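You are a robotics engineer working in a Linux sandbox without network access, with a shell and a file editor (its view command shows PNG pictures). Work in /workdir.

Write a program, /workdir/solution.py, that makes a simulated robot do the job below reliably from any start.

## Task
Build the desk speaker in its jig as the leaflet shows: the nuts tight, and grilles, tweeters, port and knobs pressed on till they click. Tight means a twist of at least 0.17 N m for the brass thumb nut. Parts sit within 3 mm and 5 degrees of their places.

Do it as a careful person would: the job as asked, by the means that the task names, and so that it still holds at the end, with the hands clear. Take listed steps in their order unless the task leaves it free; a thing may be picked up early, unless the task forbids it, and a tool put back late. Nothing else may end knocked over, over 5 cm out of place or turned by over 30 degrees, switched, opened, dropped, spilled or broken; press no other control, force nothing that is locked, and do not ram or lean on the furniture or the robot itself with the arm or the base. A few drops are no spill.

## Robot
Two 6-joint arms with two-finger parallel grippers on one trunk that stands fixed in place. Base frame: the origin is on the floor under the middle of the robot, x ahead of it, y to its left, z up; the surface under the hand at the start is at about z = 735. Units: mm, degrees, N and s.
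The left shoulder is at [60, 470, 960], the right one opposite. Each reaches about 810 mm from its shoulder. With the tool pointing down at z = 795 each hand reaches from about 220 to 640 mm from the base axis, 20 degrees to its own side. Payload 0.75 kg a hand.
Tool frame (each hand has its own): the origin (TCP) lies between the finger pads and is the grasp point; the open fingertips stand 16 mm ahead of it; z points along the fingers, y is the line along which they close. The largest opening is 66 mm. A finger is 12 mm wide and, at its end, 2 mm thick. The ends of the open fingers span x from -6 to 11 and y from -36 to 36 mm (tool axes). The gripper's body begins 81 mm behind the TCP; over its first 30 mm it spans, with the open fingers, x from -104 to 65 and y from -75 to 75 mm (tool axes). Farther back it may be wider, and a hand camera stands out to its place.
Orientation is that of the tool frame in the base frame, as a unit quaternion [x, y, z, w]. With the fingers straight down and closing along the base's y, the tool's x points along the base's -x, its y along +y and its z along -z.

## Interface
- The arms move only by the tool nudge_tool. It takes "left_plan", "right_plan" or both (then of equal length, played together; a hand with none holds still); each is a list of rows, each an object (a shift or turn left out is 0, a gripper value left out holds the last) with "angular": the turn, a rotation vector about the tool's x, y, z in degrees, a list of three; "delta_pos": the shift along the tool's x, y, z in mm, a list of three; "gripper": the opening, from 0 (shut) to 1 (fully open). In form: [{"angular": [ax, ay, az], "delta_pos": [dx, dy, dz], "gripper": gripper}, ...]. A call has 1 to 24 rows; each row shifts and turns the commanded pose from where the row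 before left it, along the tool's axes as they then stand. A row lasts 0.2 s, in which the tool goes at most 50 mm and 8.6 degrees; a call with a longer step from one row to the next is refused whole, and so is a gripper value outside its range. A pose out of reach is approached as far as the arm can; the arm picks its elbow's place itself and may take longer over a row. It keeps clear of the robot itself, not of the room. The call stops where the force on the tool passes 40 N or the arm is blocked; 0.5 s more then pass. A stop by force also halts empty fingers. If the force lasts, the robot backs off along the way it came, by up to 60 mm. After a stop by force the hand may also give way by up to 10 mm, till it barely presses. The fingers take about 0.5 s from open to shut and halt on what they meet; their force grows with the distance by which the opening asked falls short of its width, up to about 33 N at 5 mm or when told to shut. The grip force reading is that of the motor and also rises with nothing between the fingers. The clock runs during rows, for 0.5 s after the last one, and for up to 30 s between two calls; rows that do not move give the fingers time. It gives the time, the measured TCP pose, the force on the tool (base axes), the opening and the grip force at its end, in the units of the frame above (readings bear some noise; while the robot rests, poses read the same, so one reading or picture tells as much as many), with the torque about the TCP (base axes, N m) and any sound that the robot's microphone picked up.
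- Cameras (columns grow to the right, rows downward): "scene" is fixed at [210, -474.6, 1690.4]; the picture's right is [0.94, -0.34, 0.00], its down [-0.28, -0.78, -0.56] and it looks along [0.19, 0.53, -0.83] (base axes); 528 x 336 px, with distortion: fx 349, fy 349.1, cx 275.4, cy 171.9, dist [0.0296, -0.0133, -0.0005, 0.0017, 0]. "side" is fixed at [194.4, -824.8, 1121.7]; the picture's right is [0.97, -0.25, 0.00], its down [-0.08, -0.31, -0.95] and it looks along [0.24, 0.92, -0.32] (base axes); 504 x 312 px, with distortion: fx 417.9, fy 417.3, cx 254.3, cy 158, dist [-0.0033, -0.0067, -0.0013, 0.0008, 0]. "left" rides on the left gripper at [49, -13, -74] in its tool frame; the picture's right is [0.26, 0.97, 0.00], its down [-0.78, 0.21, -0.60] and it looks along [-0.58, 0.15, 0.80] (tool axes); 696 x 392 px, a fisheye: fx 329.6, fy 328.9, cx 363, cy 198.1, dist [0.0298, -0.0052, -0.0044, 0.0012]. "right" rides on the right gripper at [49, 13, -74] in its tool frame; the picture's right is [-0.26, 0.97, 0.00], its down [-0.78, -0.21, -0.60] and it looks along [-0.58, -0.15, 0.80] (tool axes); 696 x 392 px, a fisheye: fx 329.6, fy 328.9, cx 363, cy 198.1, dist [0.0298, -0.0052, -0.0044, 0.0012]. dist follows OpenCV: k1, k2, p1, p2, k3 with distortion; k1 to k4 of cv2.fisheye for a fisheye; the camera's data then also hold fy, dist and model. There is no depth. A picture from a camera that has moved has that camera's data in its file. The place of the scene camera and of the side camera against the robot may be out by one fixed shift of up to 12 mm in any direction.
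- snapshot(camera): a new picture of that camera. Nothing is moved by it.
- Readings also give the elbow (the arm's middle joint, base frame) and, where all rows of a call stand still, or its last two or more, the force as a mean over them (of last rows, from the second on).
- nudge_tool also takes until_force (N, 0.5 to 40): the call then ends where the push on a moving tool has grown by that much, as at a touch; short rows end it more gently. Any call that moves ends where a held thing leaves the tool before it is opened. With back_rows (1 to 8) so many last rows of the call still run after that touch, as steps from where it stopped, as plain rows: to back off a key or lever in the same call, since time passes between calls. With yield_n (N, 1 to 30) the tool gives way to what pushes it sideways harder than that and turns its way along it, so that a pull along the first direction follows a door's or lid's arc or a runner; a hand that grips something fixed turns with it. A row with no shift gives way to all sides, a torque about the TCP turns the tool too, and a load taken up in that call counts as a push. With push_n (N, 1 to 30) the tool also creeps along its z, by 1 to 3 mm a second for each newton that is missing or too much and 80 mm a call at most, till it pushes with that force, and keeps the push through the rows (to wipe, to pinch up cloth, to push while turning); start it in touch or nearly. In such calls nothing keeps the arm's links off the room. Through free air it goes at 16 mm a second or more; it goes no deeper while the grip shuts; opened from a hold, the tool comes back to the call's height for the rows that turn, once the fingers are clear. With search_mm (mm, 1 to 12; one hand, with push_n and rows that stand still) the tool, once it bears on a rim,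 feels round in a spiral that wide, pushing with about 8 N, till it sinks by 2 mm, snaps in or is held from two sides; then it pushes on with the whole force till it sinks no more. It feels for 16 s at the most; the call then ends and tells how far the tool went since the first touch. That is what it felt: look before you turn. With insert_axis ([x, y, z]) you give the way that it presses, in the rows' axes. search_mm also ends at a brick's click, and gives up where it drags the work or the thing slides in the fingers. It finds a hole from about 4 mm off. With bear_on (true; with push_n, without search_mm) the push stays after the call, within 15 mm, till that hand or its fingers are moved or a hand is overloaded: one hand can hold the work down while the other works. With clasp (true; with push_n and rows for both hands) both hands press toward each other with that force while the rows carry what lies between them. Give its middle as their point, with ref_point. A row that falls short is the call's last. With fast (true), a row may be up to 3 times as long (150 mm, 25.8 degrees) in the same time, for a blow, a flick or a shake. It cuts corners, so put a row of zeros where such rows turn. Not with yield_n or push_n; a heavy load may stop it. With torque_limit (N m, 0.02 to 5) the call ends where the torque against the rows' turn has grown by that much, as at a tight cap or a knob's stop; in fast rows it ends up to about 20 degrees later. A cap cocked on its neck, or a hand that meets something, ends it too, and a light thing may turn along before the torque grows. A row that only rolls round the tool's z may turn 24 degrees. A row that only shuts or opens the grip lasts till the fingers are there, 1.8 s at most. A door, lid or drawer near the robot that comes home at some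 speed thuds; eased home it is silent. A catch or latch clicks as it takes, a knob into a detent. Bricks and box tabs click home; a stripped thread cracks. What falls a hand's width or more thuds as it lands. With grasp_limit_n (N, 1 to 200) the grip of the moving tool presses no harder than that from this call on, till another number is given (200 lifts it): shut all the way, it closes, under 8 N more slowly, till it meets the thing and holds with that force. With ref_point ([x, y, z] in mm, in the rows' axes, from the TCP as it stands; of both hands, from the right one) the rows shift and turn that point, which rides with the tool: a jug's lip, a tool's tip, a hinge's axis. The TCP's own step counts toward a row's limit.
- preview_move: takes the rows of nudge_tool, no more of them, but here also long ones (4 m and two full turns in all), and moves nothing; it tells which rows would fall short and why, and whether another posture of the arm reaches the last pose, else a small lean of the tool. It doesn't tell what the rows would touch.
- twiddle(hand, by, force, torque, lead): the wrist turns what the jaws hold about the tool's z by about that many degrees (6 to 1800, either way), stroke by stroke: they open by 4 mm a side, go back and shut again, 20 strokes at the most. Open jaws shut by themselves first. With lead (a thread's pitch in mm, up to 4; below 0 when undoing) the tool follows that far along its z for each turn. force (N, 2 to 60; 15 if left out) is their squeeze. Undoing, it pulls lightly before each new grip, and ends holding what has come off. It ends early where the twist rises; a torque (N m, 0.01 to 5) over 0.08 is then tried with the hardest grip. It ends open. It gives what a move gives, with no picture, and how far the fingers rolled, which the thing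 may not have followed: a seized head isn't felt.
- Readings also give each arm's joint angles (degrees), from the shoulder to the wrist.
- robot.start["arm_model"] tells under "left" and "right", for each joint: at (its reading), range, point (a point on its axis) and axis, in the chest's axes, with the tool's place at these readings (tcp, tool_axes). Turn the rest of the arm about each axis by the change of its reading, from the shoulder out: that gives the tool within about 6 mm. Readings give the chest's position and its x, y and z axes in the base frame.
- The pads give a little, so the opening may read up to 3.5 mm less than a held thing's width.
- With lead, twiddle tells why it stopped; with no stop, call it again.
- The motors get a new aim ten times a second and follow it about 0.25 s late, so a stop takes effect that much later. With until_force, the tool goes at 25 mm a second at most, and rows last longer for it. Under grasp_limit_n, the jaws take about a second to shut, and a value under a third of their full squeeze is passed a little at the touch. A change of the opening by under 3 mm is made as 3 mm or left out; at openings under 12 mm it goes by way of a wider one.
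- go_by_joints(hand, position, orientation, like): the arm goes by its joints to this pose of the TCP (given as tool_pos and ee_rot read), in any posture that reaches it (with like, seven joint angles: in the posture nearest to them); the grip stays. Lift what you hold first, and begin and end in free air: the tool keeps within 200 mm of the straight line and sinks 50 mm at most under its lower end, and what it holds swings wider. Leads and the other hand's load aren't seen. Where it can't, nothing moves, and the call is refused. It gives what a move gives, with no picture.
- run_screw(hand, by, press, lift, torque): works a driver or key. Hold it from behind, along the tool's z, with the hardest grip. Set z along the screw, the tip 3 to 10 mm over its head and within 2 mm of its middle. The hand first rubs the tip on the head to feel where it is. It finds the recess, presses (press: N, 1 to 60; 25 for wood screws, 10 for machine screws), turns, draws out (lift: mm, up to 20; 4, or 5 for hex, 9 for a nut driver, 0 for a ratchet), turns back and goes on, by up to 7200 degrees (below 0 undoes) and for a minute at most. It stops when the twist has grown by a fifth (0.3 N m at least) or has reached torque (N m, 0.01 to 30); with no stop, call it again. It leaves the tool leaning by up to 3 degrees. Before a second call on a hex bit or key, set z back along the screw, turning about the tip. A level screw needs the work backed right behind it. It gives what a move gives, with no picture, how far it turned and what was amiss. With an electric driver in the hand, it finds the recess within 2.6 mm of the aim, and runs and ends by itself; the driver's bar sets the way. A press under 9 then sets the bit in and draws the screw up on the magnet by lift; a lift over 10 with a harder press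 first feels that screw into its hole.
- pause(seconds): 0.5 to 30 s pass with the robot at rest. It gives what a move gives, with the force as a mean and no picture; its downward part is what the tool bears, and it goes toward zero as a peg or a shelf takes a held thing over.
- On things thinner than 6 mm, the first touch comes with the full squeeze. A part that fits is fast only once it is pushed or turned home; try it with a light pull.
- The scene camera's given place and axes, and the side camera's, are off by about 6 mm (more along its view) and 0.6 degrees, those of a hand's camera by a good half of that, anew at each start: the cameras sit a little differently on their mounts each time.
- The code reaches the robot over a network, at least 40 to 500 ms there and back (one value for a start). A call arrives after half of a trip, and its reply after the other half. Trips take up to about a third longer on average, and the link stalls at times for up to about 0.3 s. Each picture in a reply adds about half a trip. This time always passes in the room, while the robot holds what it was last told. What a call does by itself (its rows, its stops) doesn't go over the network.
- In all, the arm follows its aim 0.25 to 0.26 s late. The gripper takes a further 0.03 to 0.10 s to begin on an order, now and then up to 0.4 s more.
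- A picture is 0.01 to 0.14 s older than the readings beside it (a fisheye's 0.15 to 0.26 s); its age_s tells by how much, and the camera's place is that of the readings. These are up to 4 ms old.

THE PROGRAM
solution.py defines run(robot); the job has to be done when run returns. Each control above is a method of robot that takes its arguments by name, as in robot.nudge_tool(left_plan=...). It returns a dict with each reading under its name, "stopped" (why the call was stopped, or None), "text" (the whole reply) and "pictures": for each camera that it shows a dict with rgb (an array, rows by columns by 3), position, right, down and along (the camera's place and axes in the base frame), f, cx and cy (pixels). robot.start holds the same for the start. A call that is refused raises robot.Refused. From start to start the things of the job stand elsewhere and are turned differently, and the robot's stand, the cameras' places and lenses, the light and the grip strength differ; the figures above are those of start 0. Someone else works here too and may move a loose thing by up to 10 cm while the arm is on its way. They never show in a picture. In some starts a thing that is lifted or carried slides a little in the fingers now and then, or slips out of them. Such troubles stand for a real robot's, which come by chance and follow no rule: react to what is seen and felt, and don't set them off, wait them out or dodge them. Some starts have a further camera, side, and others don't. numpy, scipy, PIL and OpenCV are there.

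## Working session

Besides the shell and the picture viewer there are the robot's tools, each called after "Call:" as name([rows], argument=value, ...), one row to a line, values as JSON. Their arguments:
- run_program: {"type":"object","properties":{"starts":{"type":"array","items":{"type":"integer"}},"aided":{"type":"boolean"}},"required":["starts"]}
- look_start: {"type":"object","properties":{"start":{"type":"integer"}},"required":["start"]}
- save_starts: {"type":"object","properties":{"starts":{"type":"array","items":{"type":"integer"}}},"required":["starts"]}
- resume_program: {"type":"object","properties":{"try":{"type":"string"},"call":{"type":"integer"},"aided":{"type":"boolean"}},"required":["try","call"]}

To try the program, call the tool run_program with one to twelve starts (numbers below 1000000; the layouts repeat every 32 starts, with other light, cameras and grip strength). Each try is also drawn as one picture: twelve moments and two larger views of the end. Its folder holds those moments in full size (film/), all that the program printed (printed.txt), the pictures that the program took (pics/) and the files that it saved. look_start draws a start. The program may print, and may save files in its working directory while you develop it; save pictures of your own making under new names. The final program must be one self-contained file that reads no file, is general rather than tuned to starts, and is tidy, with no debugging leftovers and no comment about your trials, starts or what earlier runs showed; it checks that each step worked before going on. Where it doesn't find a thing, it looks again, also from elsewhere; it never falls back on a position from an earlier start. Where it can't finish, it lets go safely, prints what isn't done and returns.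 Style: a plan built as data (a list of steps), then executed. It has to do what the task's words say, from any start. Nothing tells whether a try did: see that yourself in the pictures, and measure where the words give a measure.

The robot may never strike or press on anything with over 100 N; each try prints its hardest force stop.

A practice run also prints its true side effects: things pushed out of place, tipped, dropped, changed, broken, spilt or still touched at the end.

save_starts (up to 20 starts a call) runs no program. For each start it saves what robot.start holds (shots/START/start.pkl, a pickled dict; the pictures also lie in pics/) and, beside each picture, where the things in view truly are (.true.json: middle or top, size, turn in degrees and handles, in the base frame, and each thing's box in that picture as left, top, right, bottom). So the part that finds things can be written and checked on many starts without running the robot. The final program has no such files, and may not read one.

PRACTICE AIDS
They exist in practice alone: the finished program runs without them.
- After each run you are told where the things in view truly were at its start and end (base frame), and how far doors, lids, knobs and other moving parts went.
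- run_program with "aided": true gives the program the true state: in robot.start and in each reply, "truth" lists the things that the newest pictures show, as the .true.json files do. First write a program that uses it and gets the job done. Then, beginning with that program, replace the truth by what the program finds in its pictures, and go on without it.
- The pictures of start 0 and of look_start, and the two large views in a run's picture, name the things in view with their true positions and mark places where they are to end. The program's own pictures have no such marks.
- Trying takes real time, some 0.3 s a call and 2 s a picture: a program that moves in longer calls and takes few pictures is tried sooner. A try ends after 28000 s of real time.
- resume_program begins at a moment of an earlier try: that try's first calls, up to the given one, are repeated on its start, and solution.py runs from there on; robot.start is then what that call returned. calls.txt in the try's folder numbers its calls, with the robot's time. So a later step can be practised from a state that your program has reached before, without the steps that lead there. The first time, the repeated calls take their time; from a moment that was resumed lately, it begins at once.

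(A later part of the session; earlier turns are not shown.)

```bash
cd /workdir; ls; wc -l src/*; cat src/m_run*
```

```text
pics
runs
shots
solution.py
src
src_008
src_013
src_014
src_015
src_016
src_017
src_018
src_019
src_020
src_021
src_022
start0
tmp
   107 src/a_base.py
   198 src/b_shape.py
   165 src/c_view.py
   225 src/d_models.py
   166 src/e_kin.py
   115 src/f_find.py
   269 src/g_arms.py
   243 src/h_bench.py
   206 src/i_plan.py
   101 src/i_sweep.py
   251 src/j_move.py
   238 src/k_hand.py
   408 src/l_work.py
    44 src/m_run.py
  2736 total


# ---------------------------------------------------------------------------------------------
# The plan, in the leaflet's order
# ---------------------------------------------------------------------------------------------

# The fingers have room beside the battery only while they lean away from the near wall.
LEANING = Slant((18.5, 0, 0), (0, 15, 0), (-0.7, 0, 0))
# A pad is let fall the last bit, from a hand that leans away from the divider.
PAD_RELEASES = {s: Slant((0, 0, 0), (-4 * s, 0, 0), (0, 0, 12)) for s in SIGNS}
TO_THE_WALL = [(1, 0.5), (1, 0), (1, -0.2), (0.85, -0.2), (0.7, -0.3)]
BATTERY_CORNER = Slant((18.5, 33, 0), (-4, 0, 0), (-2, -3, 0), 5,
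                       TO_THE_WALL + [(0.55, -0.4), (0.4, -0.5), (0.2, -0.5), (0, -0.5)])
# A divider's far end swings to and fro as it comes down, to find its slot.
DIVIDER_CORNER = Slant((-60.4, 0, 0), (0, -8, 0), (2.5, 0, 0), 11,
                       TO_THE_WALL + [(0.6 - 0.6 * row / 16, -0.6, 2 * np.sin(row * np.pi / 4)) for row in range(17)])

PLAN = [
    Step(BATTERY, (-26, 0, FLOOR), 7.5, "lay_in", release=LEANING, slant=BATTERY_CORNER, hover=(0, 0, 28)),
    Step(AMPLIFIER, (31, 0, FLOOR), 9.0, "lay_in", hover=(-3, 0, 28)),
    Step(DIVIDER, (0, -42, FLOOR), 61.0, "slide_in", slant=DIVIDER_CORNER, stop=(0, 42, FLOOR)),
    Step(DIVIDER, (0, 42, FLOOR), 61.0, "slide_in", slant=DIVIDER_CORNER),
    *[Step(PAD, (0, s * 84.5, FLOOR), 49.0, "bed_down", release=PAD_RELEASES[s]) for s in (-1, 1)],
    Step(BAFFLE, (0, 0, RIM), 20.0, "lay_in", hover=(36, 0, 28), slack=8),
    *[Step(NUT, (x, y, FACE), 8.3, "screw_on", hover=(0, 0, 22)) for x, y in STUDS],
    *[Step(DRIVER, (-18, y, FACE - 21), 21.0, "lay_in") for y in (78, -78)],
    *[Step(GRILLE, (-18, y, FACE), 9.0, "click_in") for y in (78, -78)],
    Step(PORT, (-26, 0, FACE - 35.4), 35.4, "click_in"),
    *[Step(TWEETER, (38, y, FACE - 10.5), 10.5, "click_in") for y in (78, -78)],
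    *[Step(KNOB, (39, y, FACE + 1), 13.0, "click_in") for y in (16, -16)],
]


def run(robot):
    builder, left = Builder(robot), list(PLAN)
    try:
        builder.survey()
        builder.prepare(PLAN)
        while left:
            builder.fit(left[0])
            left.pop(0)
    except Trouble as trouble:
        print(f"Stopped: {trouble}. Not fitted: {', '.join(step.kind.name for step in left)}.")
    builder.withdraw()
```

```bash
cd /workdir; cat src/l_work*
```

```text
# ---------------------------------------------------------------------------------------------
# Fixing the parts
# ---------------------------------------------------------------------------------------------

GRIP_PRESSES, TIP_PRESSES = (11, 17), (14, 22, 28, 33)
THREAD_LEAD, THREAD_BEGINS = 0.85, 6.1
STUD_AIMS = ((0, 0), (-1.2, 0), (1.2, 0), (0, 0), (0, 1.2), (0, -1.2))
FEATHER_SQUEEZE, FIRM_SQUEEZE = 1.5, 14  # under the first a nut gives way in the fingers
MOST_DRIFT = 2.5
IDLE_TWIST, BEARING_TWIST = 0.06, 0.1
# The twist is read with some scatter: a nut is tight once one reading has reached the first of these, or two the second, ...
TIGHT_TWISTS = (0.35, 0.3, 0.27, 0.25, 0.23, 0.22, 0.21, 0.2)
SLOT_AIMS = (0, 2, -2, 4, -4)
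FAR_END_LOW = pose(R=rot_y(1))  # pushed near its other end, a divider can't jam that way round
PAD_TOP, PAD_GAP, PAD_SLACKS = 23.5, 49.5, (1.2, 1.3, 1.5, 1.7, 2.0, 2.4, 2.8)
SWEEP_SPEED = 6.0
MOST_TRIES, MOST_SWEEPS = 12, 5


def sits(kind, seat, T, slack, most_turn=5.0):
    """Whether a part at T counts as in its seat, as far as one picture can tell."""
    twist = twist_between(seat, T, apply(seat, kind.middle))
    aside, turn, tilt = (np.linalg.norm(twist[axes]) for axes in ([0, 1], [3, 4, 5], [3, 4]))
    return aside < slack and abs(twist[2]) < 3.7 and turn < most_turn and np.radians(tilt) * kind.radius < 5


def tight(twists):
    return any(twist >= least for twist, least in zip(sorted(twists, reverse=True), TIGHT_TWISTS))


class Builder(Handler):
    def set_down(self, part, step):
        self.see_held(self.arms.look(self.hold.side), part)
        target = self.bench.cabinet @ step.seat
        self.feed(target, -3.5, (4, 40))
        target = self.felt(target)
        self.let_go(part)
        part.T = target

    def tip_down(self, part, step):
        self.feed(self.bench.cabinet @ step.seat, -2.0, (4, 40))
        self.let_go(part)

    def sweep(self, part, step):
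        """Lowers the amplifier into the lane and pushes along it, as long as the hand keeps up."""
        arms, side, cabinet = self.arms, self.hold.side, self.bench.cabinet
        self.see_held(arms.look(side), part)
        if not self.feed(cabinet @ step.release, SWEEP_HEIGHT, (18, RIM + 20)):
            raise Trouble("it does not get down behind the cabinet")
        runs = np.linspace(0, step.length, int(step.length / SWEEP_SPEED) + 2)[1:]
        for stage in np.array_split(runs, len(runs) // 7 + 1):
            poses = [cabinet @ step.along(run, SWEEP_HEIGHT) for run in stage]
            ran = arms.play(Motion(arms, side).through([T @ self.hold.G for T in poses]).rest(1))
            lag = step.way * (poses[-1] - self.held)[1, 3]
            trace("sweep", stage[-1], twist_between(poses[-1], self.held, poses[-1][:3, 3]), arms.reply[side + "_force"])
            if not ran or lag > SWEEP_GAP:
                break
        self.carry(shifted(self.held, -SWEEP_GAP * step.way * cabinet[:3, 1]), 2 * CREEP, rest=0)
        arms.rise(side, 30)

    def find_seated(self, part, step, hold):
        """Looks at a part that has been let go. Gives its seat's pose and its own as they show."""
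        part.T, hold.G = self.bench.cabinet @ step.seat, hold.planned
        seen = self.see_seated(self.look_over(part, hold), part, step.seat)
        if seen is None:
            raise Lost("it is not in its seat")
        return seen

    def check(self, part, step, hold):
        if not sits(part.kind, *self.find_seated(part, step, hold), step.slack):
            raise Trouble("it sits askew")

    def leave(self, part, step):
        """Lets the part go, and makes sure that it sits in its seat."""
        hold = self.hold
        self.let_go(part)
        self.check(part, step, hold)

    def lay_in(self, part, step):
        self.insert(part, step)
        self.leave(part, step)

    def bed_down(self, part, step):
        """Lays a pad in. Nothing guides it, so it is shifted by its top till it lies true."""
        hold, lean, allowance = self.hold, step.release[:3, :3], np.zeros(3)
        cramped = np.clip((abs(hold.pitch) - 14) / 10, 0, 1)  # slanting fingers are wider between the walls
        aimed = self.insert(part, step)
        self.settle(aimed)
        host = self.see_host(self.arms.look(hold.side))
        if host and distance(host.T @ step.release, aimed) < 7:
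            self.settle(shifted(aimed, (host.T @ step.release - aimed)[:3, 3] * (1, 1, 0)))
        self.let_go(part)
        for count, slack in enumerate(PAD_SLACKS):
            seat, T = self.find_seated(part, step, hold)
            if sits(PAD, seat, T, max(slack, 2.4 * cramped), 3.5):
                return
            allowance -= (count > 0) * np.clip((T - seat)[:3, 3], -3, 3) * (0.5, 0.5, 0)
            hold.G = lifted(hold.planned, PAD_TOP + cramped - hold.grip.point[2])
            goal = turned(T @ hold.G, lean, apply(T @ hold.G, TIP))
            self.close_in(hold.side, lifted(goal, 14), PAD_GAP - 1.5 * cramped)
            if self.grasp(part, hold, goal, 3 - 0.8 * cramped):
                self.arms.rise(hold.side, 4.5, CREEP)
                self.settle(shifted(seat, allowance) @ pose((0, 0, 4.5), lean))
                self.let_go(part)
            elif cramped:
                break
        self.check(part, step, hold)

    def enter_slots(self, part, step, aimed):
        """Gets a divider's ends into their slots, the near one first. Gives how many are in, and the seat's pose."""
        target = self.dip(part, step, aimed)
        if target is None:
            return 0, aimed
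        if not self.feed(target, step.entry - 17):
            return 1, target
        self.see_swing(self.arms.look(self.hold.side), part, target @ inv(step.seat))
        far_end = apply(inv(target) @ self.held, -step.slant.corner)
        trace("far end", far_end)
        return 1 + (far_end[2] < step.entry - 9), target

    def slide_in(self, part, step):
        """Slides a divider down its slots. After a catch it is levelled anew, and aimed otherwise."""
        hold, catches = self.hold, [0, 0]
        for _ in range(2 * len(SLOT_AIMS) - 1):
            aimed = self.line_up(part, step)
            near, far = (SLOT_AIMS[count % len(SLOT_AIMS)] for count in catches)
            aim = turned(pose((-1.5 * (catches[1] % 2), near, 0)), rot_z(np.degrees(far / part.kind.size[0])), step.slant.corner)
            ends, target = self.enter_slots(part, step, aimed @ aim)
            if ends == 2:
                self.work_down(part.kind, target @ FAR_END_LOW, -2.0, 8, (8, step.entry - 22))
                trace("slide from", self.height_over(target))
                return self.leave(part, step)
            catches[ends] += 1
            trace("catches", catches)
            self.back_out(aimed, step)
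            self.square(part)
            self.travel(hold.side, step.approach(self.bench.cabinet) @ hold.G, part)
        raise Trouble("it does not go in")

    def push_on_rim(self, part, side, top, corner):
        """Presses with a corner of the fingertips, from a pose of the hand. Tells whether something snapped."""
        arms, snaps = self.arms, self.arms.snaps
        self.close_in(side, lifted(top, 5), part.kind.rim)
        arms.go(side, lifted(top, -2.5), CREEP, rest=1)
        trace("on top", twist_between(top, arms.tool(side), apply(top, corner)), arms.width(side))
        if arms.snaps == snaps:
            arms.press(side, TIP_PRESSES, corner)
        arms.rise(side, 15)
        return arms.snaps > snaps

    def click_in(self, part, step):
        """Pushes the part home in the grip, or else with the fingertips on its rim, toward where that stands higher."""
        arms, hold, snaps = self.arms, self.hold, self.arms.snaps
        self.insert(part, step)
        R, middle = arms.tool(hold.side)[:3, :3], apply(self.held, part.kind.level * UP)
        corner = TIP + np.array([TIP_HALF_WIDTH * np.clip(-R[2, 0] / 0.1, -1, 1), 0, 0])
        if arms.snaps == snaps:
            arms.press(hold.side, GRIP_PRESSES, self.foot)
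        self.let_go(part)
        if arms.snaps > snaps:
            return
        for count in range(3):
            seat, T = self.find_seated(part, step, hold)
            if count == 2 or distance(seat, T) > 6 or (T - seat)[2, 3] > step.entry - 2:
                break
            along = unit(R[:, 0] * (1, 1, 0))
            high = np.clip(-50 * (T - seat)[:3, 2] @ along, -6, 6) * along
            if self.push_on_rim(part, hold.side, pose(middle + high - R @ corner, R), corner):
                return
        raise Trouble("it does not click")

    def swing(self, motion, T, start, end):
        """Adds the rows that turn the hand clockwise about a nut at T, from one angle to another."""
        def path(s):
            return T @ upright(0, 0, 0, -start - s * (end - start)) @ self.hold.G
        return motion.through(sum(paced(path, TRAVEL, 22 - 0.2 * abs(self.hold.pitch)), []))

    def stroke(self, T, start, squeeze):
        """Turns the nut at T from an angle to the stroke's end. Gives its axis as it has drawn the hand aside, or None."""
        arms, side, before = self.arms, self.hold.side, self.held
        across = unit(arms.tool(side)[:3, 1] * (1, 1, 0))
        ran = arms.play(self.swing(Motion(arms, side, True).grip(0), T, start, self.hold.stroke).rest(2), grasp_limit_n=squeeze)
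        drawn, along, turn = (self.held - before)[:3, 3], np.cross(across, UP), np.radians(self.hold.stroke)
        trace("stroke", (T - self.bench.cabinet)[2, 3] - FACE, arms.twist(side), drawn, arms.width(side))
        if not ran or start or self.missed:
            return None
        off = drawn @ along / (1 - np.cos(turn))
        return before[:3, 3] + off * along + (drawn @ across - off * np.sin(turn)) * across

    def set_on_stud(self, step, target):
        """Sinks the nut straight on its stud in a feather grip, so that the cabinet is not jolted."""
        arms, side = self.arms, self.hold.side
        arms.unload(side)
        self.settle(lifted(target, step.entry + 4))
        arms.squeeze(side, FEATHER_SQUEEZE)
        if arms.anchored[side]:
            poses = [lifted(target, height) @ self.hold.G for height in np.linspace(self.height_over(target), 4.5, 5)[1:]]
            arms.play(Motion(arms, side).through(poses).rest(2))
        trace("feed", twist_between(target, self.held, target[:3, 3]), arms.width(side))

    def stays_on(self):
        """Draws the fingers up in their feather grip. Tells whether the nut stays behind."""
        arms, side = self.arms, self.hold.side
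        start, width = arms.tool(side), arms.width(side)
        arms.rise(side, 20, 2 * CREEP, rest=4)
        trace("pulled", (arms.tool(side) - start)[:3, 3], width, arms.width(side))
        return self.missed or arms.width(side) < width - 3 or (arms.tool(side) - start)[2, 3] < 12

    def regrip(self, T, angle):
        """Opens the fingers and turns them back round the nut, by way of the free air after a stop or a miss."""
        arms, side, opening = self.arms, self.hold.side, self.hold.grip.width + PICK_SLACK
        if arms.anchored[side] and not self.missed:
            arms.play(self.swing(Motion(arms, side, True).grip(opening), T, angle, 0).rest(2))
            if arms.anchored[side] and abs(self.height_over(T)) < 3.5:
                return
        arms.play(Motion(arms, side).grip(opening))
        arms.rise(side, 20 - self.height_over(T))
        arms.anchor(side, anew=True)
        self.carry(lifted(T, 20), TRAVEL)
        self.carry(T, 2 * CREEP, rest=3)

    def tighten(self, T, idle):
        """Turns the nut on by small steps in the hardest grip, as long as it may be bearing and the fingers stay on it.

        idle: the twist that the wrist reads on a free nut. Gives the angle, and the twists beyond that."""
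        arms, side, stroke = self.arms, self.hold.side, self.hold.stroke
        for squeeze in (NUT.squeeze, FULL_SQUEEZE):
            arms.squeeze(side, squeeze)
        angle, twists, gripped = 0.0, [0.0], self.held
        while arms.anchored[side] and angle < (stroke if max(twists) > BEARING_TWIST else min(50, stroke)):
            angle += 4 if twists[-1] > BEARING_TWIST else 10
            if arms.play(Motion(arms, side).to(T @ upright(0, 0, 0, -angle) @ self.hold.G).rest(1)) and not self.missed:
                twists.append(arms.twist(side) - idle)
            trace("tighten", angle, arms.twist(side) - idle, twist_between(T, self.held, T[:3, 3]), arms.width(side))
            gripped = self.held if angle <= 10 else gripped
            if self.missed or tight(twists) or (max(twists) > BEARING_TWIST and distance(self.held, gripped) > MOST_DRIFT):
                break
        return angle, twists

    def nut_rise(self, part, seat, missed):
        """How much higher than thought the nut stands on its stud, as far as one picture is to be believed."""
        seen = self.see_seated(self.arms.look(self.hold.side), part, seat)
        if distance(*seen) > 7 if seen else missed:
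            self.let_go(part)
            raise Lost("it has fallen off its stud")
        return 0.7 * (seen[1] - seen[0])[2, 3] if seen else 0

    def run_down(self, part, step, seat, height):
        """Turns the nut down stroke by stroke in a light grip. Near the end each stroke begins by tightening."""
        arms, hold, side, stroke = self.arms, self.hold, self.hold.side, self.hold.stroke
        hold.G, angle, idle, twists, axes = hold.planned, 0, [IDLE_TWIST], [], []
        for count in range(5000 // stroke + 6):
            felt = np.median([axis for axis in axes if axis is not None] or [seat[:3, 3]], axis=0)
            aside = np.clip((felt - seat[:3, 3]) * min(1, stroke / 180), -MOST_DRIFT, MOST_DRIFT)
            centred, missed = shifted(seat, aside * (1, 1, 0)), self.missed
            trace("centred", (centred - seat)[:2, 3])
            self.regrip(lifted(centred, height), angle)
            if missed or count % (450 // stroke) == 0:
                height += self.nut_rise(part, lifted(step.seat, height), missed)
            T, angle, latest = lifted(centred, np.clip(height, 0, step.entry)), 0, [0.0]
            if height < 2 or count * stroke > 2600 or missed:
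                angle, latest = self.tighten(T, np.median(idle))
            twists += latest
            if tight(twists):
                return self.let_go(part)
            if angle < stroke and arms.anchored[side] and not self.missed and max(latest) < 1.6 * BEARING_TWIST:
                axes.append(self.stroke(T, angle, FIRM_SQUEEZE if angle else NUT.squeeze))
                idle += [arms.twist(side)] * (axes[-1] is not None)
                angle = stroke
            height = max(0, height - THREAD_LEAD * angle / 360)
        self.let_go(part)
        raise Trouble("it does not get tight")

    def screw_on(self, part, step):
        """Starts the nut on its stud, aiming a little otherwise as long as it comes off again, and runs it down."""
        arms, hold, side = self.arms, self.hold, self.hold.side
        for count in range(3):
            seat = self.line_up(part, step)
            along, across = STUD_AIMS[(count + len(self.bench.awkward)) % len(STUD_AIMS)]
            aside = unit(arms.tool(side)[:3, 1] * (1, 1, 0))
            self.set_on_stud(step, shifted(seat, along * np.cross(aside, UP) + across * aside))
            if self.stays_on():
                arms.play(Motion(arms, side).grip(hold.grip.width + PICK_SLACK))
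                arms.anchored[side] = False
                return self.run_down(part, step, seat, THREAD_BEGINS - 0.5)
            arms.squeeze(side, NUT.squeeze)
            arms.gripped[side] = arms.width(side)
            arms.anchor(side)
            self.carry(step.approach(self.bench.cabinet), TRAVEL, rest=3)
        raise Trouble("it does not get on its stud")

    def resume(self, part, step):
        """Goes on with a nut that stands on its stud already."""
        planner = Planner(self.bench, part)
        holds = planner.giving(planner.holds, step)
        if not holds:
            raise Trouble("the nut is out of reach")
        hold = min(holds, key=lambda hold: holds[hold][0])
        hold.G = hold.planned = holds[hold][1] @ hold.G
        seat, T = self.find_seated(part, step, hold)
        self.close_in(hold.side, lifted(seat, 30) @ hold.G, hold.grip.width + PICK_SLACK)
        host, self.hold = self.see_host(self.arms.look(hold.side), part), hold
        seat, height = host.T @ step.seat if host else seat, np.clip((T - seat)[2, 3], 0, THREAD_BEGINS)
        self.carry(lifted(seat, height), 2 * CREEP)
        self.run_down(part, step, seat, height)

    def choose(self, step, parts):
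        """The part that suits a step best, and its first carry."""
        seat = self.bench.cabinet @ step.seat
        part, leg = min(((part, Planner(self.bench, part).first_leg(step)) for part in parts),
                        key=lambda pair: pair[1].cost + distance(pair[0].T, seat) / 300)
        if leg.hold: trace("LEG", step.kind.name, leg.cost, leg.step.finish, leg.hold.side, leg.hold.pitch, leg.hold.stroke, part.T[:3, 3],
              yaw_and_tilt(part.T @ leg.first_turn @ leg.hold.G)[0], (self.bench.cabinet @ leg.step.seat)[:3, 3],
              yaw_and_tilt(self.bench.cabinet @ leg.step.release @ leg.last_turn @ leg.hold.G)[0])
        return part, leg

    def put_back(self, part, T):
        """Takes the held part back to where it was picked up."""
        self.travel(self.hold.side, lifted(T, 25) @ self.hold.planned, part)
        self.see_held(self.arms.look(self.hold.side), part)
        tipped = twist_between(T, self.held, T[:3, 3])[3:] * part.kind.round
        self.work_down(part.kind, turned(T, rot(tipped / 2), T[:3, 3]), -3.5, 7)
        self.let_go(part)
        part.T = T

    def put_down(self):
        """Lowers what a hand may still hold till it rests, and lets it go there."""
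        if self.hold:
            self.feed(shifted(self.held, -self.height_over(upright(0, 0, TABLE)) * UP), -3.5)
            hold, self.hold = self.hold, None
            self.open_and_rise(hold.side, hold.grip.width + RELEASE_SLACK, 40)

    def attempt(self, part, leg):
        """One carry. A part that doesn't go in, or has served as a tool, is put back."""
        if leg.hold is None:
            raise Lost("it is out of reach")
        self.pick(part, leg)
        source = part.T @ inv(leg.last_turn)
        try:
            self.travel(leg.hold.side, leg.step.approach(self.bench.cabinet) @ leg.hold.G, part)
            getattr(self, leg.step.finish)(part, leg.step)
        except Lost:
            raise
        except Trouble:
            if self.hold:
                self.bench.awkward.append(self.bench.cabinet @ leg.step.release @ leg.hold.planned)
                self.put_back(part, source)
            raise
        if self.hold:
            self.put_back(part, source)

    def recover(self, part, kind):
        """Finds a part again that is no longer where, or how, it was thought to be."""
        near = (self.held if self.hold else part.T)[:3, 3]
        if self.hold and self.arms.gripped[self.hold.side]:
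            with suppress(Lost):
                self.put_down()
        self.hold = None
        self.bench.parts.remove(part)
        return self.look_for(kind, near)

    def perform(self, step):
        """Does a step, trying again with the same part where something goes wrong. Gives the part."""
        parts, self.bench.awkward = self.bench.loose(step.kind) or [self.look_for(step.kind)], []
        for _ in range(MOST_TRIES):
            part, leg = self.choose(step, parts)
            lost = part.kind is not step.kind
            try:
                if part.kind is NUT and distance(part.T, self.bench.cabinet @ step.seat) < 9:
                    self.resume(part, step)
                    return part
                self.attempt(part, leg)
                if leg.step is step:
                    return part
            except Trouble as trouble:
                trace("LOST" if isinstance(trouble, Lost) else "TROUBLE", step.kind.name, trouble)
                lost = lost or isinstance(trouble, Lost) or self.hold
            parts = [self.recover(part, step.kind) if lost else part]
        raise Trouble(f"the {step.kind.name} could not be brought to its place")

    def prepare(self, plan):
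        """Bares the battery, and sweeps out what lies behind the cabinet, where the fingers would not get at them."""
        bench = self.bench
        if step := uncovering(bench):
            self.perform(step)
            bench.find_parts([self.look_along(side) for side in SIDES])
        for _ in range(MOST_SWEEPS):
            step = best_sweep(bench, plan)
            if step is None:
                break
            trace("SWEEP", step.way, yaw_of(step.seat), step.seat[:2, 3], step.length, [(part.kind.name, T[:2, 3].round().tolist()) for part, T in step.loads.items()])
            self.perform(step)
            bench.parts = [part for part in bench.parts if part not in step.loads]
            bench.find_parts([self.look_along(side) for side in SIDES])
        self.bench.awkward = []

    def fit(self, step):
        self.bench.mark_fitted(self.perform(step), step.seat)

    def withdraw(self):
        """Takes both hands clear."""
        with suppress(Trouble):
            self.put_down()
        for side in SIDES:
            with suppress(Trouble):
                self.travel(side, parking(side), rest=0)
```

```bash
cd /workdir; cat src/i_plan* src/d_models*
```

```text
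# ---------------------------------------------------------------------------------------------
# Choosing how to hold a part, and by which way it gets to its place
# ---------------------------------------------------------------------------------------------

PICK_SLACK, RELEASE_SLACK = 11.0, 6.0
RELAY_COST, HOPELESS = 5.0, 40.0
LONGEST_STROKE, LEFT_TILT = 240, 8
BACKED_OFF = pose((15, 0, -70))
SHOULDER_MOUNT = (174.0, 362.0)  # it reaches so far ahead, from so far aside on
HAND_CORNERS = [(x, s * y, z) for x, y, z in ((76, 30, -85), (34, 75, -81), (-32, 75, -81), (-104, 25, -98)) for s in SIGNS]


class Slant:
    """A turn of a part about its lowest corner, with a shift that keeps that corner off the walls till it is so deep.

    righting: row by row, the shares of the turn and of the shift, and a swing to the side in degrees."""

    def __init__(self, corner, turn, shift, depth=0.0, righting=()):
        self.corner, self.turn, self.shift = (np.array(vector, float) for vector in (corner, turn, shift))
        self.depth, self.righting = depth, righting

    def pose(self, turn=1.0, shift=1.0, swing=0.0):
        return shifted(turned(pose(), rot_z(swing) @ rot(turn * self.turn), self.corner), shift * self.shift)


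SQUARE = Slant((0, 0, 0), (0, 0, 0), (0, 0, 0))


class Step:
    """A part and its seat in the cabinet's axes.

    entry: how far over the seat it may first touch. finish: how it is fixed there.
    release: how it lies in the seat when it is let go. slant: how it is held to get one corner in first.
    hover: where it is held for the first look, from its first touch. stop: another seat to change grip in.
    slack: how far aside of the seat it may show at the end."""

    def __init__(self, kind, seat, entry=0.0, finish="set_down", release=SQUARE, slant=SQUARE, hover=(0, 0, 9),
                 stop=None, slack=4.5):
        self.kind, self.entry, self.finish, self.slant, self.slack = kind, entry, finish, slant, slack
        self.seat, self.hover = pose(seat) if np.ndim(seat) == 1 else seat, np.array(hover, float)
        self.release = self.seat @ release.pose()
        self.stop = stop and Step(kind, stop, entry, finish, release, slant, hover)

    def approach(self, cabinet):
        return shifted(cabinet @ self.release @ self.slant.pose(), self.entry * UP + self.hover)


class Hold:
    """A hand on a part. G is the tool's pose in the part's axes; stroke is how far it can turn the part in its seat."""

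    def __init__(self, side, grip, turn):
        self.side, self.grip, self.pitch, self.stroke = side, grip, turn[1], 0
        self.G = self.planned = grip.tool(*turn)
        self.cost = grip.cost + 0.05 * max(self.pitch, -2 * self.pitch)


class Leg:
    """One carry, to a step's seat. At each end the part counts as turned within its symmetry as the hold needs."""

    def __init__(self, cost, hold=None, step=None, first_turn=None, last_turn=None):
        self.cost, self.hold, self.step, self.first_turn, self.last_turn = cost, hold, step, first_turn, last_turn


def posture_cost(side, T, longest, lowest):
    """What it counts against a pose that the arm is near its limits there."""
    spare = longest - stretch(side, T)
    x, y, _ = apply(T, HAND_CORNERS).T
    if spare < 2 or np.any((x < SHOULDER_MOUNT[0]) & (np.abs(y) > SHOULDER_MOUNT[1])):
        return np.inf
    _, lift, elbow, roll, bend, spin = joints_of(side, T)
    if lift > lowest or elbow > 165 or abs(roll) > 115 or not 24 < bend < 118 or abs(spin) > 158:
        return np.inf
    return max(0, 16 - spare) / 6 + max(0, lift - lowest + 5) / 3 + max(0, 50 - bend) / 12 + (spin / 110) ** 2


def shortlist(table):
    """The two cheapest holds for each arm and pitch, the cheapest first."""
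    holds = []
    for hold in sorted(table, key=lambda hold: table[hold][0]):
        if sum((other.side, other.pitch) == (hold.side, hold.pitch) for other in holds) < 2:
            holds.append(hold)
    return holds


class Planner:
    """Its tables give, for each hold that works at a place, the cost and the part's best turn for it."""

    def __init__(self, bench, part):
        self.bench, self.part, self.kind, self.relief = bench, part, part.kind, bench.relief(part)
        self.limits = {side: (bench.calibration.longest(side), bench.calibration.lowest(side)) for side in SIDES}
        self.turns = [upright(0, 0, 0, -yaw) for yaw in range(0, 360, self.kind.period)]
        self.holds = [Hold(side, grip, turn) for side in SIDES for grip in self.kind.grips for turn in grip.turns]

    def cost(self, hold, T, approach, slack, bound=np.inf):
        side, grasp = hold.side, T @ hold.G
        cost = posture_cost(side, approach @ hold.G, *self.limits[side]) + hold.cost
        if cost >= bound or any(np.isinf(posture_cost(side, U, *self.limits[side])) for U in (grasp, grasp @ BACKED_OFF)):
            return np.inf
        for failed in self.bench.awkward:
            twist = twist_between(failed, grasp, failed[:3, 3])
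            cost += 4 * np.exp(-np.sum(np.square(twist / (60, 60, 60, 20, 20, 20))))
        return cost + self.relief.penalty(apply(grasp, hand_points(side, min(FULL_OPENING, hold.grip.width + slack))))

    def table(self, holds, T, approach, slack):
        table = {}
        for hold in holds:
            for turn in self.turns:
                bound = table.get(hold, (np.inf,))[0]
                cost = self.cost(hold, T @ turn, approach @ turn, slack, bound)
                if cost < bound:
                    table[hold] = cost, turn
        return table

    def taking(self, holds, T):
        return self.table(holds, T, lifted(T, self.kind.height + 10), PICK_SLACK)

    def hardship(self, T):
        """The cost of the easiest way to take the part from a pose."""
        return min([HOPELESS] + [cost for cost, _ in self.taking(self.holds, T).values()])

    def giving(self, holds, step):
        cabinet = self.bench.cabinet
        if step.finish == "sweep":
            return self.sweeping(holds, [cabinet @ step.along(run, 0) for run in np.linspace(0, step.length, 20)])
        if step.finish == "screw_on":
            return self.turning(holds, cabinet @ step.release, step.approach(cabinet))
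        table = self.table(holds, cabinet @ step.release, step.approach(cabinet), RELEASE_SLACK)
        if step.finish == "bed_down":
            return {hold: (cost + max(0, abs(hold.pitch) - 14), turn) for hold, (cost, turn) in table.items()}
        return table

    def sweeping(self, holds, poses):
        """A sweep costs as much as its worst pose."""
        table = self.table(holds, poses[0], lifted(poses[0], RIM), 0)
        return {hold: (max([cost] + [self.cost(hold, T, T, 0) for T in poses]), turn) for hold, (cost, turn) in table.items()}

    def turning(self, holds, T, approach):
        """For a nut, the best turn is the one from which the hand can go on clockwise the farthest."""
        table = {}
        for hold in holds:
            costs = [self.cost(hold, T @ turn, approach @ turn, PICK_SLACK) for turn in self.turns] * 2
            spins = [joints_of(hold.side, T @ turn @ hold.G)[5] for turn in self.turns] * 2
            for first, turn in enumerate(self.turns):
                for last in range(first + 1, first + LONGEST_STROKE // self.kind.period + 1):
                    if abs(spins[last] - spins[last - 1]) > 60:
                        break
                    stroke = (last - first) * self.kind.period
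                    cost = max(costs[first:last + 1]) + 500 / stroke
                    if cost < table.get(hold, (np.inf,))[0]:
                        table[hold], hold.stroke = (cost, turn), stroke
        return table

    def free_places(self):
        """Free places on the table between the arms."""
        angle = np.linspace(0, 2 * np.pi, 24, False)
        disc = np.vstack([r * np.c_[np.cos(angle), np.sin(angle), 0 * angle] for r in np.linspace(0, self.kind.radius, 5)])
        places = []
        for aside, back in product(sorted(range(-200, 201, 20), key=abs), (190, 165, 140, 115)):
            T = upright(self.bench.cabinet[0, 3] - back, aside, TABLE)
            if all(distance(T, U) > 30 for U in places) and self.relief.depths(apply(T, disc))[-1] < 0:
                places.append(T)
        return places

    def stops(self, step):
        """Where the part may be put down for a while: a free seat, or a free place on the table."""
        cabinet = self.bench.cabinet
        seats = [stop for stop in [step.stop]
                 if stop and all(distance(part.T, cabinet @ stop.seat) > 20 for part in self.bench.parts)]
        places = self.free_places()[:12] if self.kind.foot == TABLE else []
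        return seats + [Step(self.kind, inv(cabinet) @ T @ upright(0, 0, 0, yaw), hover=(0, 0, 14))
                        for T in places for yaw in range(0, self.kind.period, 30)]

    def righting(self):
        """The carry to a free place that turns a toppled part the farthest toward its feet. It falls the rest of the way."""
        kind, taking, best = self.kind, self.taking(self.holds, self.part.T), Leg(np.inf)
        places = [T @ upright(0, 0, 0, yaw) for T in self.free_places()[::2] if T[0, 3] > TRUNK_FRONT + 75
                  for yaw in range(0, 360, 30)]
        wanted = min(kind.tilt - LEFT_TILT, TOPPLED_PITCHES[-1] - TOPPLED_PITCHES[0])
        for hold in shortlist(taking):
            room = {1: TOPPLED_PITCHES[-1] - hold.pitch, -1: hold.pitch - TOPPLED_PITCHES[0], 0: 0}[round(hold.G[1, 1])]
            raised = kind.shape.resting(kind.tilt - min(wanted, room)) @ inv(kind.shape.P)
            so_far = taking[hold][0] + 0.4 * max(0, wanted - room)
            for T in places:
                cost = so_far + self.cost(hold, T @ raised, lifted(T @ raised, 14), RELEASE_SLACK, best.cost - so_far)
                if cost < best.cost:
                    step = Step(kind, inv(self.bench.cabinet) @ T @ raised, finish="tip_down", hover=(0, 0, 14))
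                    best = Leg(cost, hold, step, taking[hold][1], pose())
        return best

    def first_leg(self, step):
        """The first carry of the best way to a step's seat, straight or by a stop where the grip is changed."""
        if self.kind.tilt:
            return self.righting()
        taking, giving = self.taking(self.holds, self.part.T), self.giving(self.holds, step)
        best = min((Leg(taking[hold][0] + giving[hold][0], hold, step, taking[hold][1], giving[hold][1])
                    for hold in taking if hold in giving), key=lambda leg: leg.cost, default=Leg(np.inf))
        first, second = shortlist(taking), shortlist(giving)
        if first and second and best.cost > taking[first[0]][0] + giving[second[0]][0] + RELAY_COST:
            for stop in self.stops(step):
                again = self.taking(second, self.bench.cabinet @ stop.seat)
                onward = RELAY_COST + min((again[hold][0] + giving[hold][0] for hold in again), default=np.inf)
                for hold, (cost, turn) in self.giving(first, stop).items():
                    if taking[hold][0] + cost + onward < best.cost:
                        best = Leg(taking[hold][0] + cost + onward, hold, stop, taking[hold][1], turn)
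        return best if best.cost < np.inf else Leg(np.inf)

# ---------------------------------------------------------------------------------------------
# The kit. Each part's origin is the middle of its underside, its axes are the cabinet's when fitted
# ---------------------------------------------------------------------------------------------

GREY, PLY, WALNUT, SHADOW = (165, 165, 162), (235, 190, 130), (125, 85, 55), (45, 35, 25)
BLACK, BRASS, SILVER, WHITE = (35, 33, 32), (215, 165, 45), (215, 215, 215), (235, 232, 222)
RED, GREEN, BLUE, FOAM = (200, 25, 28), (20, 125, 55), (15, 100, 200), (215, 200, 105)
STEEL, DOME = (150, 155, 147), (70, 68, 68)

CABINET_FOOT = TABLE - 0.7
FLOOR, RIM, FACE, STUD_TOP, SHAFT_TOP = 8.8, 69.7, 78.7, 87.0, 89.8
END_WALL = 135.5
SIGNS = (1, -1)
STUDS = [(-50, 120), (50, 120), (-50, -120), (50, -120)]


def cabinet_solids():
    solids = [box((-61, 61), (-131, 131), (0, FLOOR), (200, 160, 110), False)]
    solids += [cylinder(x, y, (RIM, STUD_TOP), 5, SILVER) for x, y in STUDS]
    for s in SIGNS:
        solids += [box((s * 61, s * 70), (-140, 140), (0, RIM), WALNUT),
                   box((-61, 61), (s * 131, s * 140), (0, RIM), WALNUT),
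                   box((s * 60.99, s * 61), (-131, 131), (FLOOR, FLOOR + 0.01), WALNUT),
                   box((-61, 61), (s * 130.99, s * 131), (FLOOR, FLOOR + 0.01), WALNUT),
                   cylinder(16, s * 21, (FLOOR, 17.7), 4, (170, 115, 20)),
                   box((-48.2, -3.8), (s * 33.9, s * 36.7), (FLOOR, 16.3), BLACK),
                   box((-48.2, -45.4), (s * 14.4, s * 36.7), (FLOOR, 16.3), BLACK),
                   box((-6.6, -3.8), (s * 14.4, s * 36.7), (FLOOR, 16.3), BLACK)]
        for u in SIGNS:
            solids += [box((u * 39.3, u * 61), (s * 109.3, s * 131), (FLOOR, RIM), PLY)]
            solids += [box((u * 55.1, u * 61), (s * 42 + k * 3.4, s * 42 + k * 8.5), (FLOOR, 66.9), PLY)
                       for k in SIGNS]
    return solids


def baffle_solids(z=0.0):
    holes = [(-26, 0, 28)] + [(x, y, 6.3) for x, y in STUDS]
    for s in SIGNS:
        holes += [(-18, s * 78, 42), (38, s * 78, 24), (39, s * 16, 9)]
    return [box((-70, 70), (-140, 140), (z, z + 9), (245, 195, 125))] + [
        spot(x, y, z + 9, diameter, SHADOW) for x, y, diameter in holes]


def closed_cabinet_solids():
    return [box((-70, 70), (-140, 140), (0, RIM), WALNUT), *baffle_solids(RIM),
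            *[cylinder(x, y, (FACE, STUD_TOP), 5, SILVER) for x, y in STUDS],
            *[cylinder(39, s * 16, (FACE, SHAFT_TOP - 1), 6, STEEL) for s in SIGNS]]


def amplifier_solids():
    solids = [box(span(0, 44.4), span(0, 56.8), (0, 1.6), GREEN), box((-19.1, -5.1), span(0, 21.6), (1.6, 20.5), BLACK)]
    for s in SIGNS:
        solids += [box(span(8, 17.3), span(s * 16, 15.3), (1.6, 24.55), (60, 130, 85), False),
                   box(span(8, 17.3), span(s * 16, 15.3), (24.55, 24.6), WHITE),
                   cylinder(8, s * 16, (24.6, 78.5), 6, STEEL), spot(8, s * 16, 80.5, 4.2, WHITE),
                   spot(-15, s * 21, 1.6, 4.3, (75, 85, 72))]
    return solids


def pad_shape(width):
    return Cushion(78, width, 28, FOAM)


FULL_SQUEEZE, LIGHT_SQUEEZE = 200, 6
OUTWARD_PITCHES = (0, 8, 16, 20, 24, 28, 32, 40)
PITCHES = OUTWARD_PITCHES + (-10, -20, -30)
TOPPLED_PITCHES = (-38, -30, -20, -10, 0, 12, 24, 34, 44)


class Grip:
    """Where the fingertips go on a part, how the hand may be turned there, and what counts against it."""

    def __init__(self, point, width, yaws=(0,), pitches=PITCHES, cost=0.0):
        self.point, self.width, self.cost = np.array(point, float), width, cost
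        self.turns = list(product(yaws, pitches))

    def tool(self, yaw, pitch):
        """The tool's pose in the part's axes, with the fingertips' lowest corner at the grip's height."""
        R = pointing(yaw, pitch)
        return pose(self.point + TIP_HALF_WIDTH * abs(R[2, 0]) * UP - R @ TIP, R)


class Kind:
    """A sort of part.

    outline: the height and size of its plainest rim. period: the least turn that leaves it the same.
    foot: the height that it lies at in the kit. crisp: whether its edges tell how far away it is.
    rim: the opening at which the fingertips bear on its rim, to press it home."""

    def __init__(self, name, shape, outline, colour, period, grips,
                 foot=TABLE, weight=0.3, squeeze=FULL_SQUEEZE, crisp=True, rim=None):
        self.name, self.shape, self.colour = name, shape, np.array(colour, float)
        self.level, self.size, self.period, self.grips = outline[0], outline[1:], period, grips
        self.foot, self.weight, self.squeeze, self.crisp, self.rim = foot, weight, squeeze, crisp, rim
        self.round = len(self.size) == 1
        self.height = self.shape.high[2]
        self.radius = self.size[0] / 2 if self.round else float(np.hypot(*self.shape.high[:2]))
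        self.middle, self.tilt = self.height / 2 * UP, 0


class ToppledKind(Kind):
    """A round part as it lies on its side or on its top. The fingers take it across its widest rim, or by its ends."""

    def __init__(self, kind, tilt):
        shape, width, grips = Toppled(kind.shape, tilt), kind.size[0], []
        pinch = apply(shape.P, (kind.grips[0].point + kind.level * UP) / 2)
        for yaw, pitch in product((0, 180), TOPPLED_PITCHES):
            R = pointing(yaw, pitch)
            point = pinch + R @ (TIP - PINCH) - TIP_HALF_WIDTH * abs(R[2, 0]) * UP
            grips.append(Grip((*point[:2], max(point[2], 1.5)), width, (yaw,), (pitch,)))
        if 80 < tilt < 100:
            grips.append(Grip((0, 0, width / 2 - 5), 2 * shape.high[0], (90, -90)))
        size, period = ((width,), 15) if tilt == 180 else (2 * shape.high[:2], 360)
        super().__init__(f"toppled {kind.name}", shape, (pinch[2], *size), kind.colour, period, grips)
        self.tilt = tilt


def round_kind(name, solids, level, diameter, colour, grip_height, plain=False, **more):
    return Kind(name, Shape(solids, 1.5, plain), (level, diameter), colour, 15, [Grip((0, 0, grip_height), diameter)], **more)


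CABINET = Kind("cabinet", Shape(cabinet_solids()), (RIM, 140, 280), (150, 110, 70), 180, [])
CLOSED_CABINET = Shape(closed_cabinet_solids())
# One finger goes into the port's hole, and the more it slants, the farther forward.
BAFFLE = Kind("baffle", Shape(baffle_solids()), (9, 140, 280), PLY, 360,
              [Grip((-53.8, s * pitch / 5, pitch / 20 - 1), 32.5, (s * 90,), (pitch,), 0.4 * max(0, pitch - 28))
               for s in SIGNS for pitch in (0, 8, 16, 24, 28, 32, 36)], foot=TABLE + 20, weight=2.0)
# By one of its shafts the amplifier can be held from any side on which the other is out of the fingers' way.
SHAFT_GRIPS = [Grip(rot_z(yaw) @ (3, 0, 0) + (8, s * 16, 63), 6, (yaw,), (26, 30, 34, 38, 42, 46), 8.0)
               for s in SIGNS for yaw in range(-90 * s - 105, -90 * s + 106, 15)]
AMPLIFIER = Kind("amplifier", Shape(amplifier_solids(), 2.0, plain=True), (1.6, 44.4, 56.8), (70, 125, 85), 360,
                 [Grip((8, 0, 12), 47.4, (0, 180)), Grip((4, 0, 17), 47.4, (0, 180), cost=0.8),
                  Grip((8, 0, 62), 38, (0, 180), cost=3.5), *SHAFT_GRIPS])
BATTERY = Kind("battery", Shape([box(span(0, 34.7), span(0, 63.2), (1, 18.3), BLUE),
                                 box(span(0, 16.4), span(0, 50.8), (18.3, 18.6), WHITE)], 2.0),
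               (17, 37, 66), (100, 150, 210), 180,
               [Grip((0, y, z), 37, (90,), cost=0.03 * abs(y) + 0.2 * (z - 9))
                for y in (0, 10, -10, 20, -20, 26, -26) for z in (9, 12)], weight=0.9)
# Held off its middle, a divider's near end shows to the camera.
DIVIDER = Kind("divider", Shape([box(span(0, 120), span(0, 5.35), (0, 60), PLY)], 2.0, plain=True),
               (60, 120.8, 6), PLY, 180,
               [Grip((-30, 0, z), 6, pitches=OUTWARD_PITCHES, cost=0.1 * (z - 35)) for z in (35, 43)],
               foot=TABLE + 5, crisp=False)
PAD = Kind("pad", pad_shape(45.5), (28, 78, 46), FOAM, 180,
           [Grip((x, 0, z), 44, pitches=[pitch for pitch in PITCHES if abs(x - 0.85 * pitch) <= 22],
                 cost=0.02 * abs(x) + 0.4 * (z - 18)) for x in (0, 7, -7, 14, -14) for z in (18, 21)],
           weight=0.0, squeeze=LIGHT_SQUEEZE, crisp=False)
NUT = round_kind("nut", [cylinder(0, 0, (0, 3.3), 14, BRASS), cylinder(0, 0, (3.3, 12.4), 24.6, BRASS),
                         *[spot(0, 0, z, 6.2, (130, 100, 30)) for z in (-0.02, 12.4)]],
                 12.4, 24.5, BRASS, 3.0, plain=True, squeeze=LIGHT_SQUEEZE)
DRIVER = round_kind("driver", [cylinder(0, 0, (0, 11), 32, BLACK), cylinder(0, 0, (11, 16), 33, BLACK, False),
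                               cylinder(0, 0, (16, 21.6), 38, BLACK, False), cylinder(0, 0, (21.6, 29.1), 51.6, SILVER),
                               spot(0, 0, 32.1, 42, SILVER)], 29.1, 51.6, SILVER, 22.0, plain=True)
GRILLE = round_kind("grille", [cylinder(0, 0, (0, 14.2), 58, (45, 45, 45)), cylinder(0, 0, (-0.02, 0), 54, (12, 12, 12), False),
                               cylinder(0, 0, (-0.04, -0.02), 46, (110, 110, 110), False)], 14.2, 58, (60, 60, 60), 5.0, rim=50)
TWEETER = round_kind("tweeter", [cylinder(0, 0, (0, 10.5), 23, BLACK), cylinder(0, 0, (10.5, 19), 32.3, SILVER),
                                 spot(0, 0, 19, 21.4, DOME), cylinder(0, 0, (19, 24), 8, DOME, False)],
                     19, 32.3, (130, 130, 130), 11.5, rim=27)
PORT = round_kind("port", [cylinder(0, 0, (0, 35.4), 27.4, BLACK), cylinder(0, 0, (35.4, 42.1), 39, (50, 48, 46)),
                           spot(0, 0, 42.1, 26.9, (12, 12, 12)), spot(0, 0, -0.02, 23, (12, 12, 12))], 42.1, 39, BLACK, 35.5, rim=31)
KNOB = round_kind("knob", [cylinder(0, 0, (0, 15.5), 20.2, RED), spot(0, 0, -0.02, 6.3, (80, 10, 12))], 15.5, 20.2, RED, 5.0, rim=8)

RACK_SLOTS = (22, -22)
RACK = Shape([box(span(0, 84), (y + s * 3.5, y + s * 13), (-5, 18), WALNUT, False) for s in SIGNS for y in RACK_SLOTS])
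FULL_RACK = Kind("divider rack", Shape(RACK.solids + [box(span(0, 120.8), span(y, 6), (0, 60), PLY) for y in RACK_SLOTS]),
                 (60, 120.8, 50), (150, 115, 70), 180, [], foot=DIVIDER.foot)
REST = Shape([box(span(0, 96), span(0, 94), (-20, -0.1), PLY)])
JIG = Shape([box((u * 41, u * 86), (s * 105, s * 161), (0, 17), PLY) for u in SIGNS for s in SIGNS])

# ---------------------------------------------------------------------------------------------
# The hand, in tool axes
# ---------------------------------------------------------------------------------------------

MIRROR = {"left": 1, "right": -1}
FULL_OPENING = 66.0
TIP = np.array([4.5, 0.0, 15.0])
TIP_HALF_WIDTH = 5.0
PINCH = TIP - 6 * UP
# Sections through a finger: z, its two ends along x, and its two faces outward of the opening.
FINGER = [(14.3, (-0.5, 9.5), (0.0, 1.8)), (-38.0, (-19.0, 20.1), (4.8, 22.9)),
          (-50.0, (-23.5, 28.0), (5.0, 36.0)), (-81.0, (-34.0, 30.0), (6.0, 38.0))]
# The undersides of the left hand's body, its far bracket and its camera: two ends as x and z, and the span along y.
HAND_FACES = [((-32, -81), (34, -81), (-75, 75)), ((-32, -105), (-104, -98), (-25, 25)),
              ((34, -86), (57, -69), (-30, 1)), ((57, -69), (76, -85), (-30, 1))]


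def finger_pieces(width):
    """The corners of the convex pieces of both fingers."""
    return [np.array([(x, s * (width / 2 + y), z) for z, xs, ys in pair for x in xs for y in ys])
            for s in SIGNS for pair in zip(FINGER, FINGER[1:])]


class FingerOutline:
    """The dark outline of the open fingers, as a hand's own camera sees it."""

    def __init__(self, width):
        (z0, x0, y0), (z1, x1, y1) = FINGER[:2]
        lines = [((x1[0], y1[0], z1), (x0[0], y0[0], z0), 18), ((x0[0], y0[0], z0), (x0[1], y0[0], z0), 4),
                 ((x0[1], y0[1] * 0.7, z0), (x1[1], y1[1], z1), 22)]
        rows = []
        for s in SIGNS:
            for start, end, count in lines:
                start, end = ((np.add(p, (0, width / 2, 0))) * (1, s, 1) for p in (start, end))
                along = np.linspace(0, 1, count + 2)[1:-1, None]
                rows.append(np.c_[start + along * (end - start), np.tile(-s * unit(end - start), (count, 1))])
        self.rows = np.vstack(rows)

    def seen(self, view, T, others=(), most=None):
        return self.rows, unit(np.ones((len(self.rows), 3)))


@cache
def hand_points(side, width):
    """Points spread over the fingers and over the underside of the hand's body."""
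    points = []
    for (z0, xs0, ys0), (z1, xs1, ys1) in zip(FINGER, FINGER[1:]):
        for s in np.linspace(0, 1, int((z0 - z1) / 3.5)):
            xs, ys = np.add(xs0, s * np.subtract(xs1, xs0)), np.add(ys0, s * np.subtract(ys1, ys0))
            points += [(x, sign * (width / 2 + y), z0 + s * (z1 - z0))
                       for x in np.linspace(*xs, 5) for y in ys for sign in SIGNS]
    for start, end, ys in HAND_FACES:
        points += [(x, MIRROR[side] * y, z) for x, z in np.linspace(start, end, 7)
                   for y in np.linspace(*ys, 5 + (ys[1] - ys[0]) // 12)]
    return np.array(points)
```

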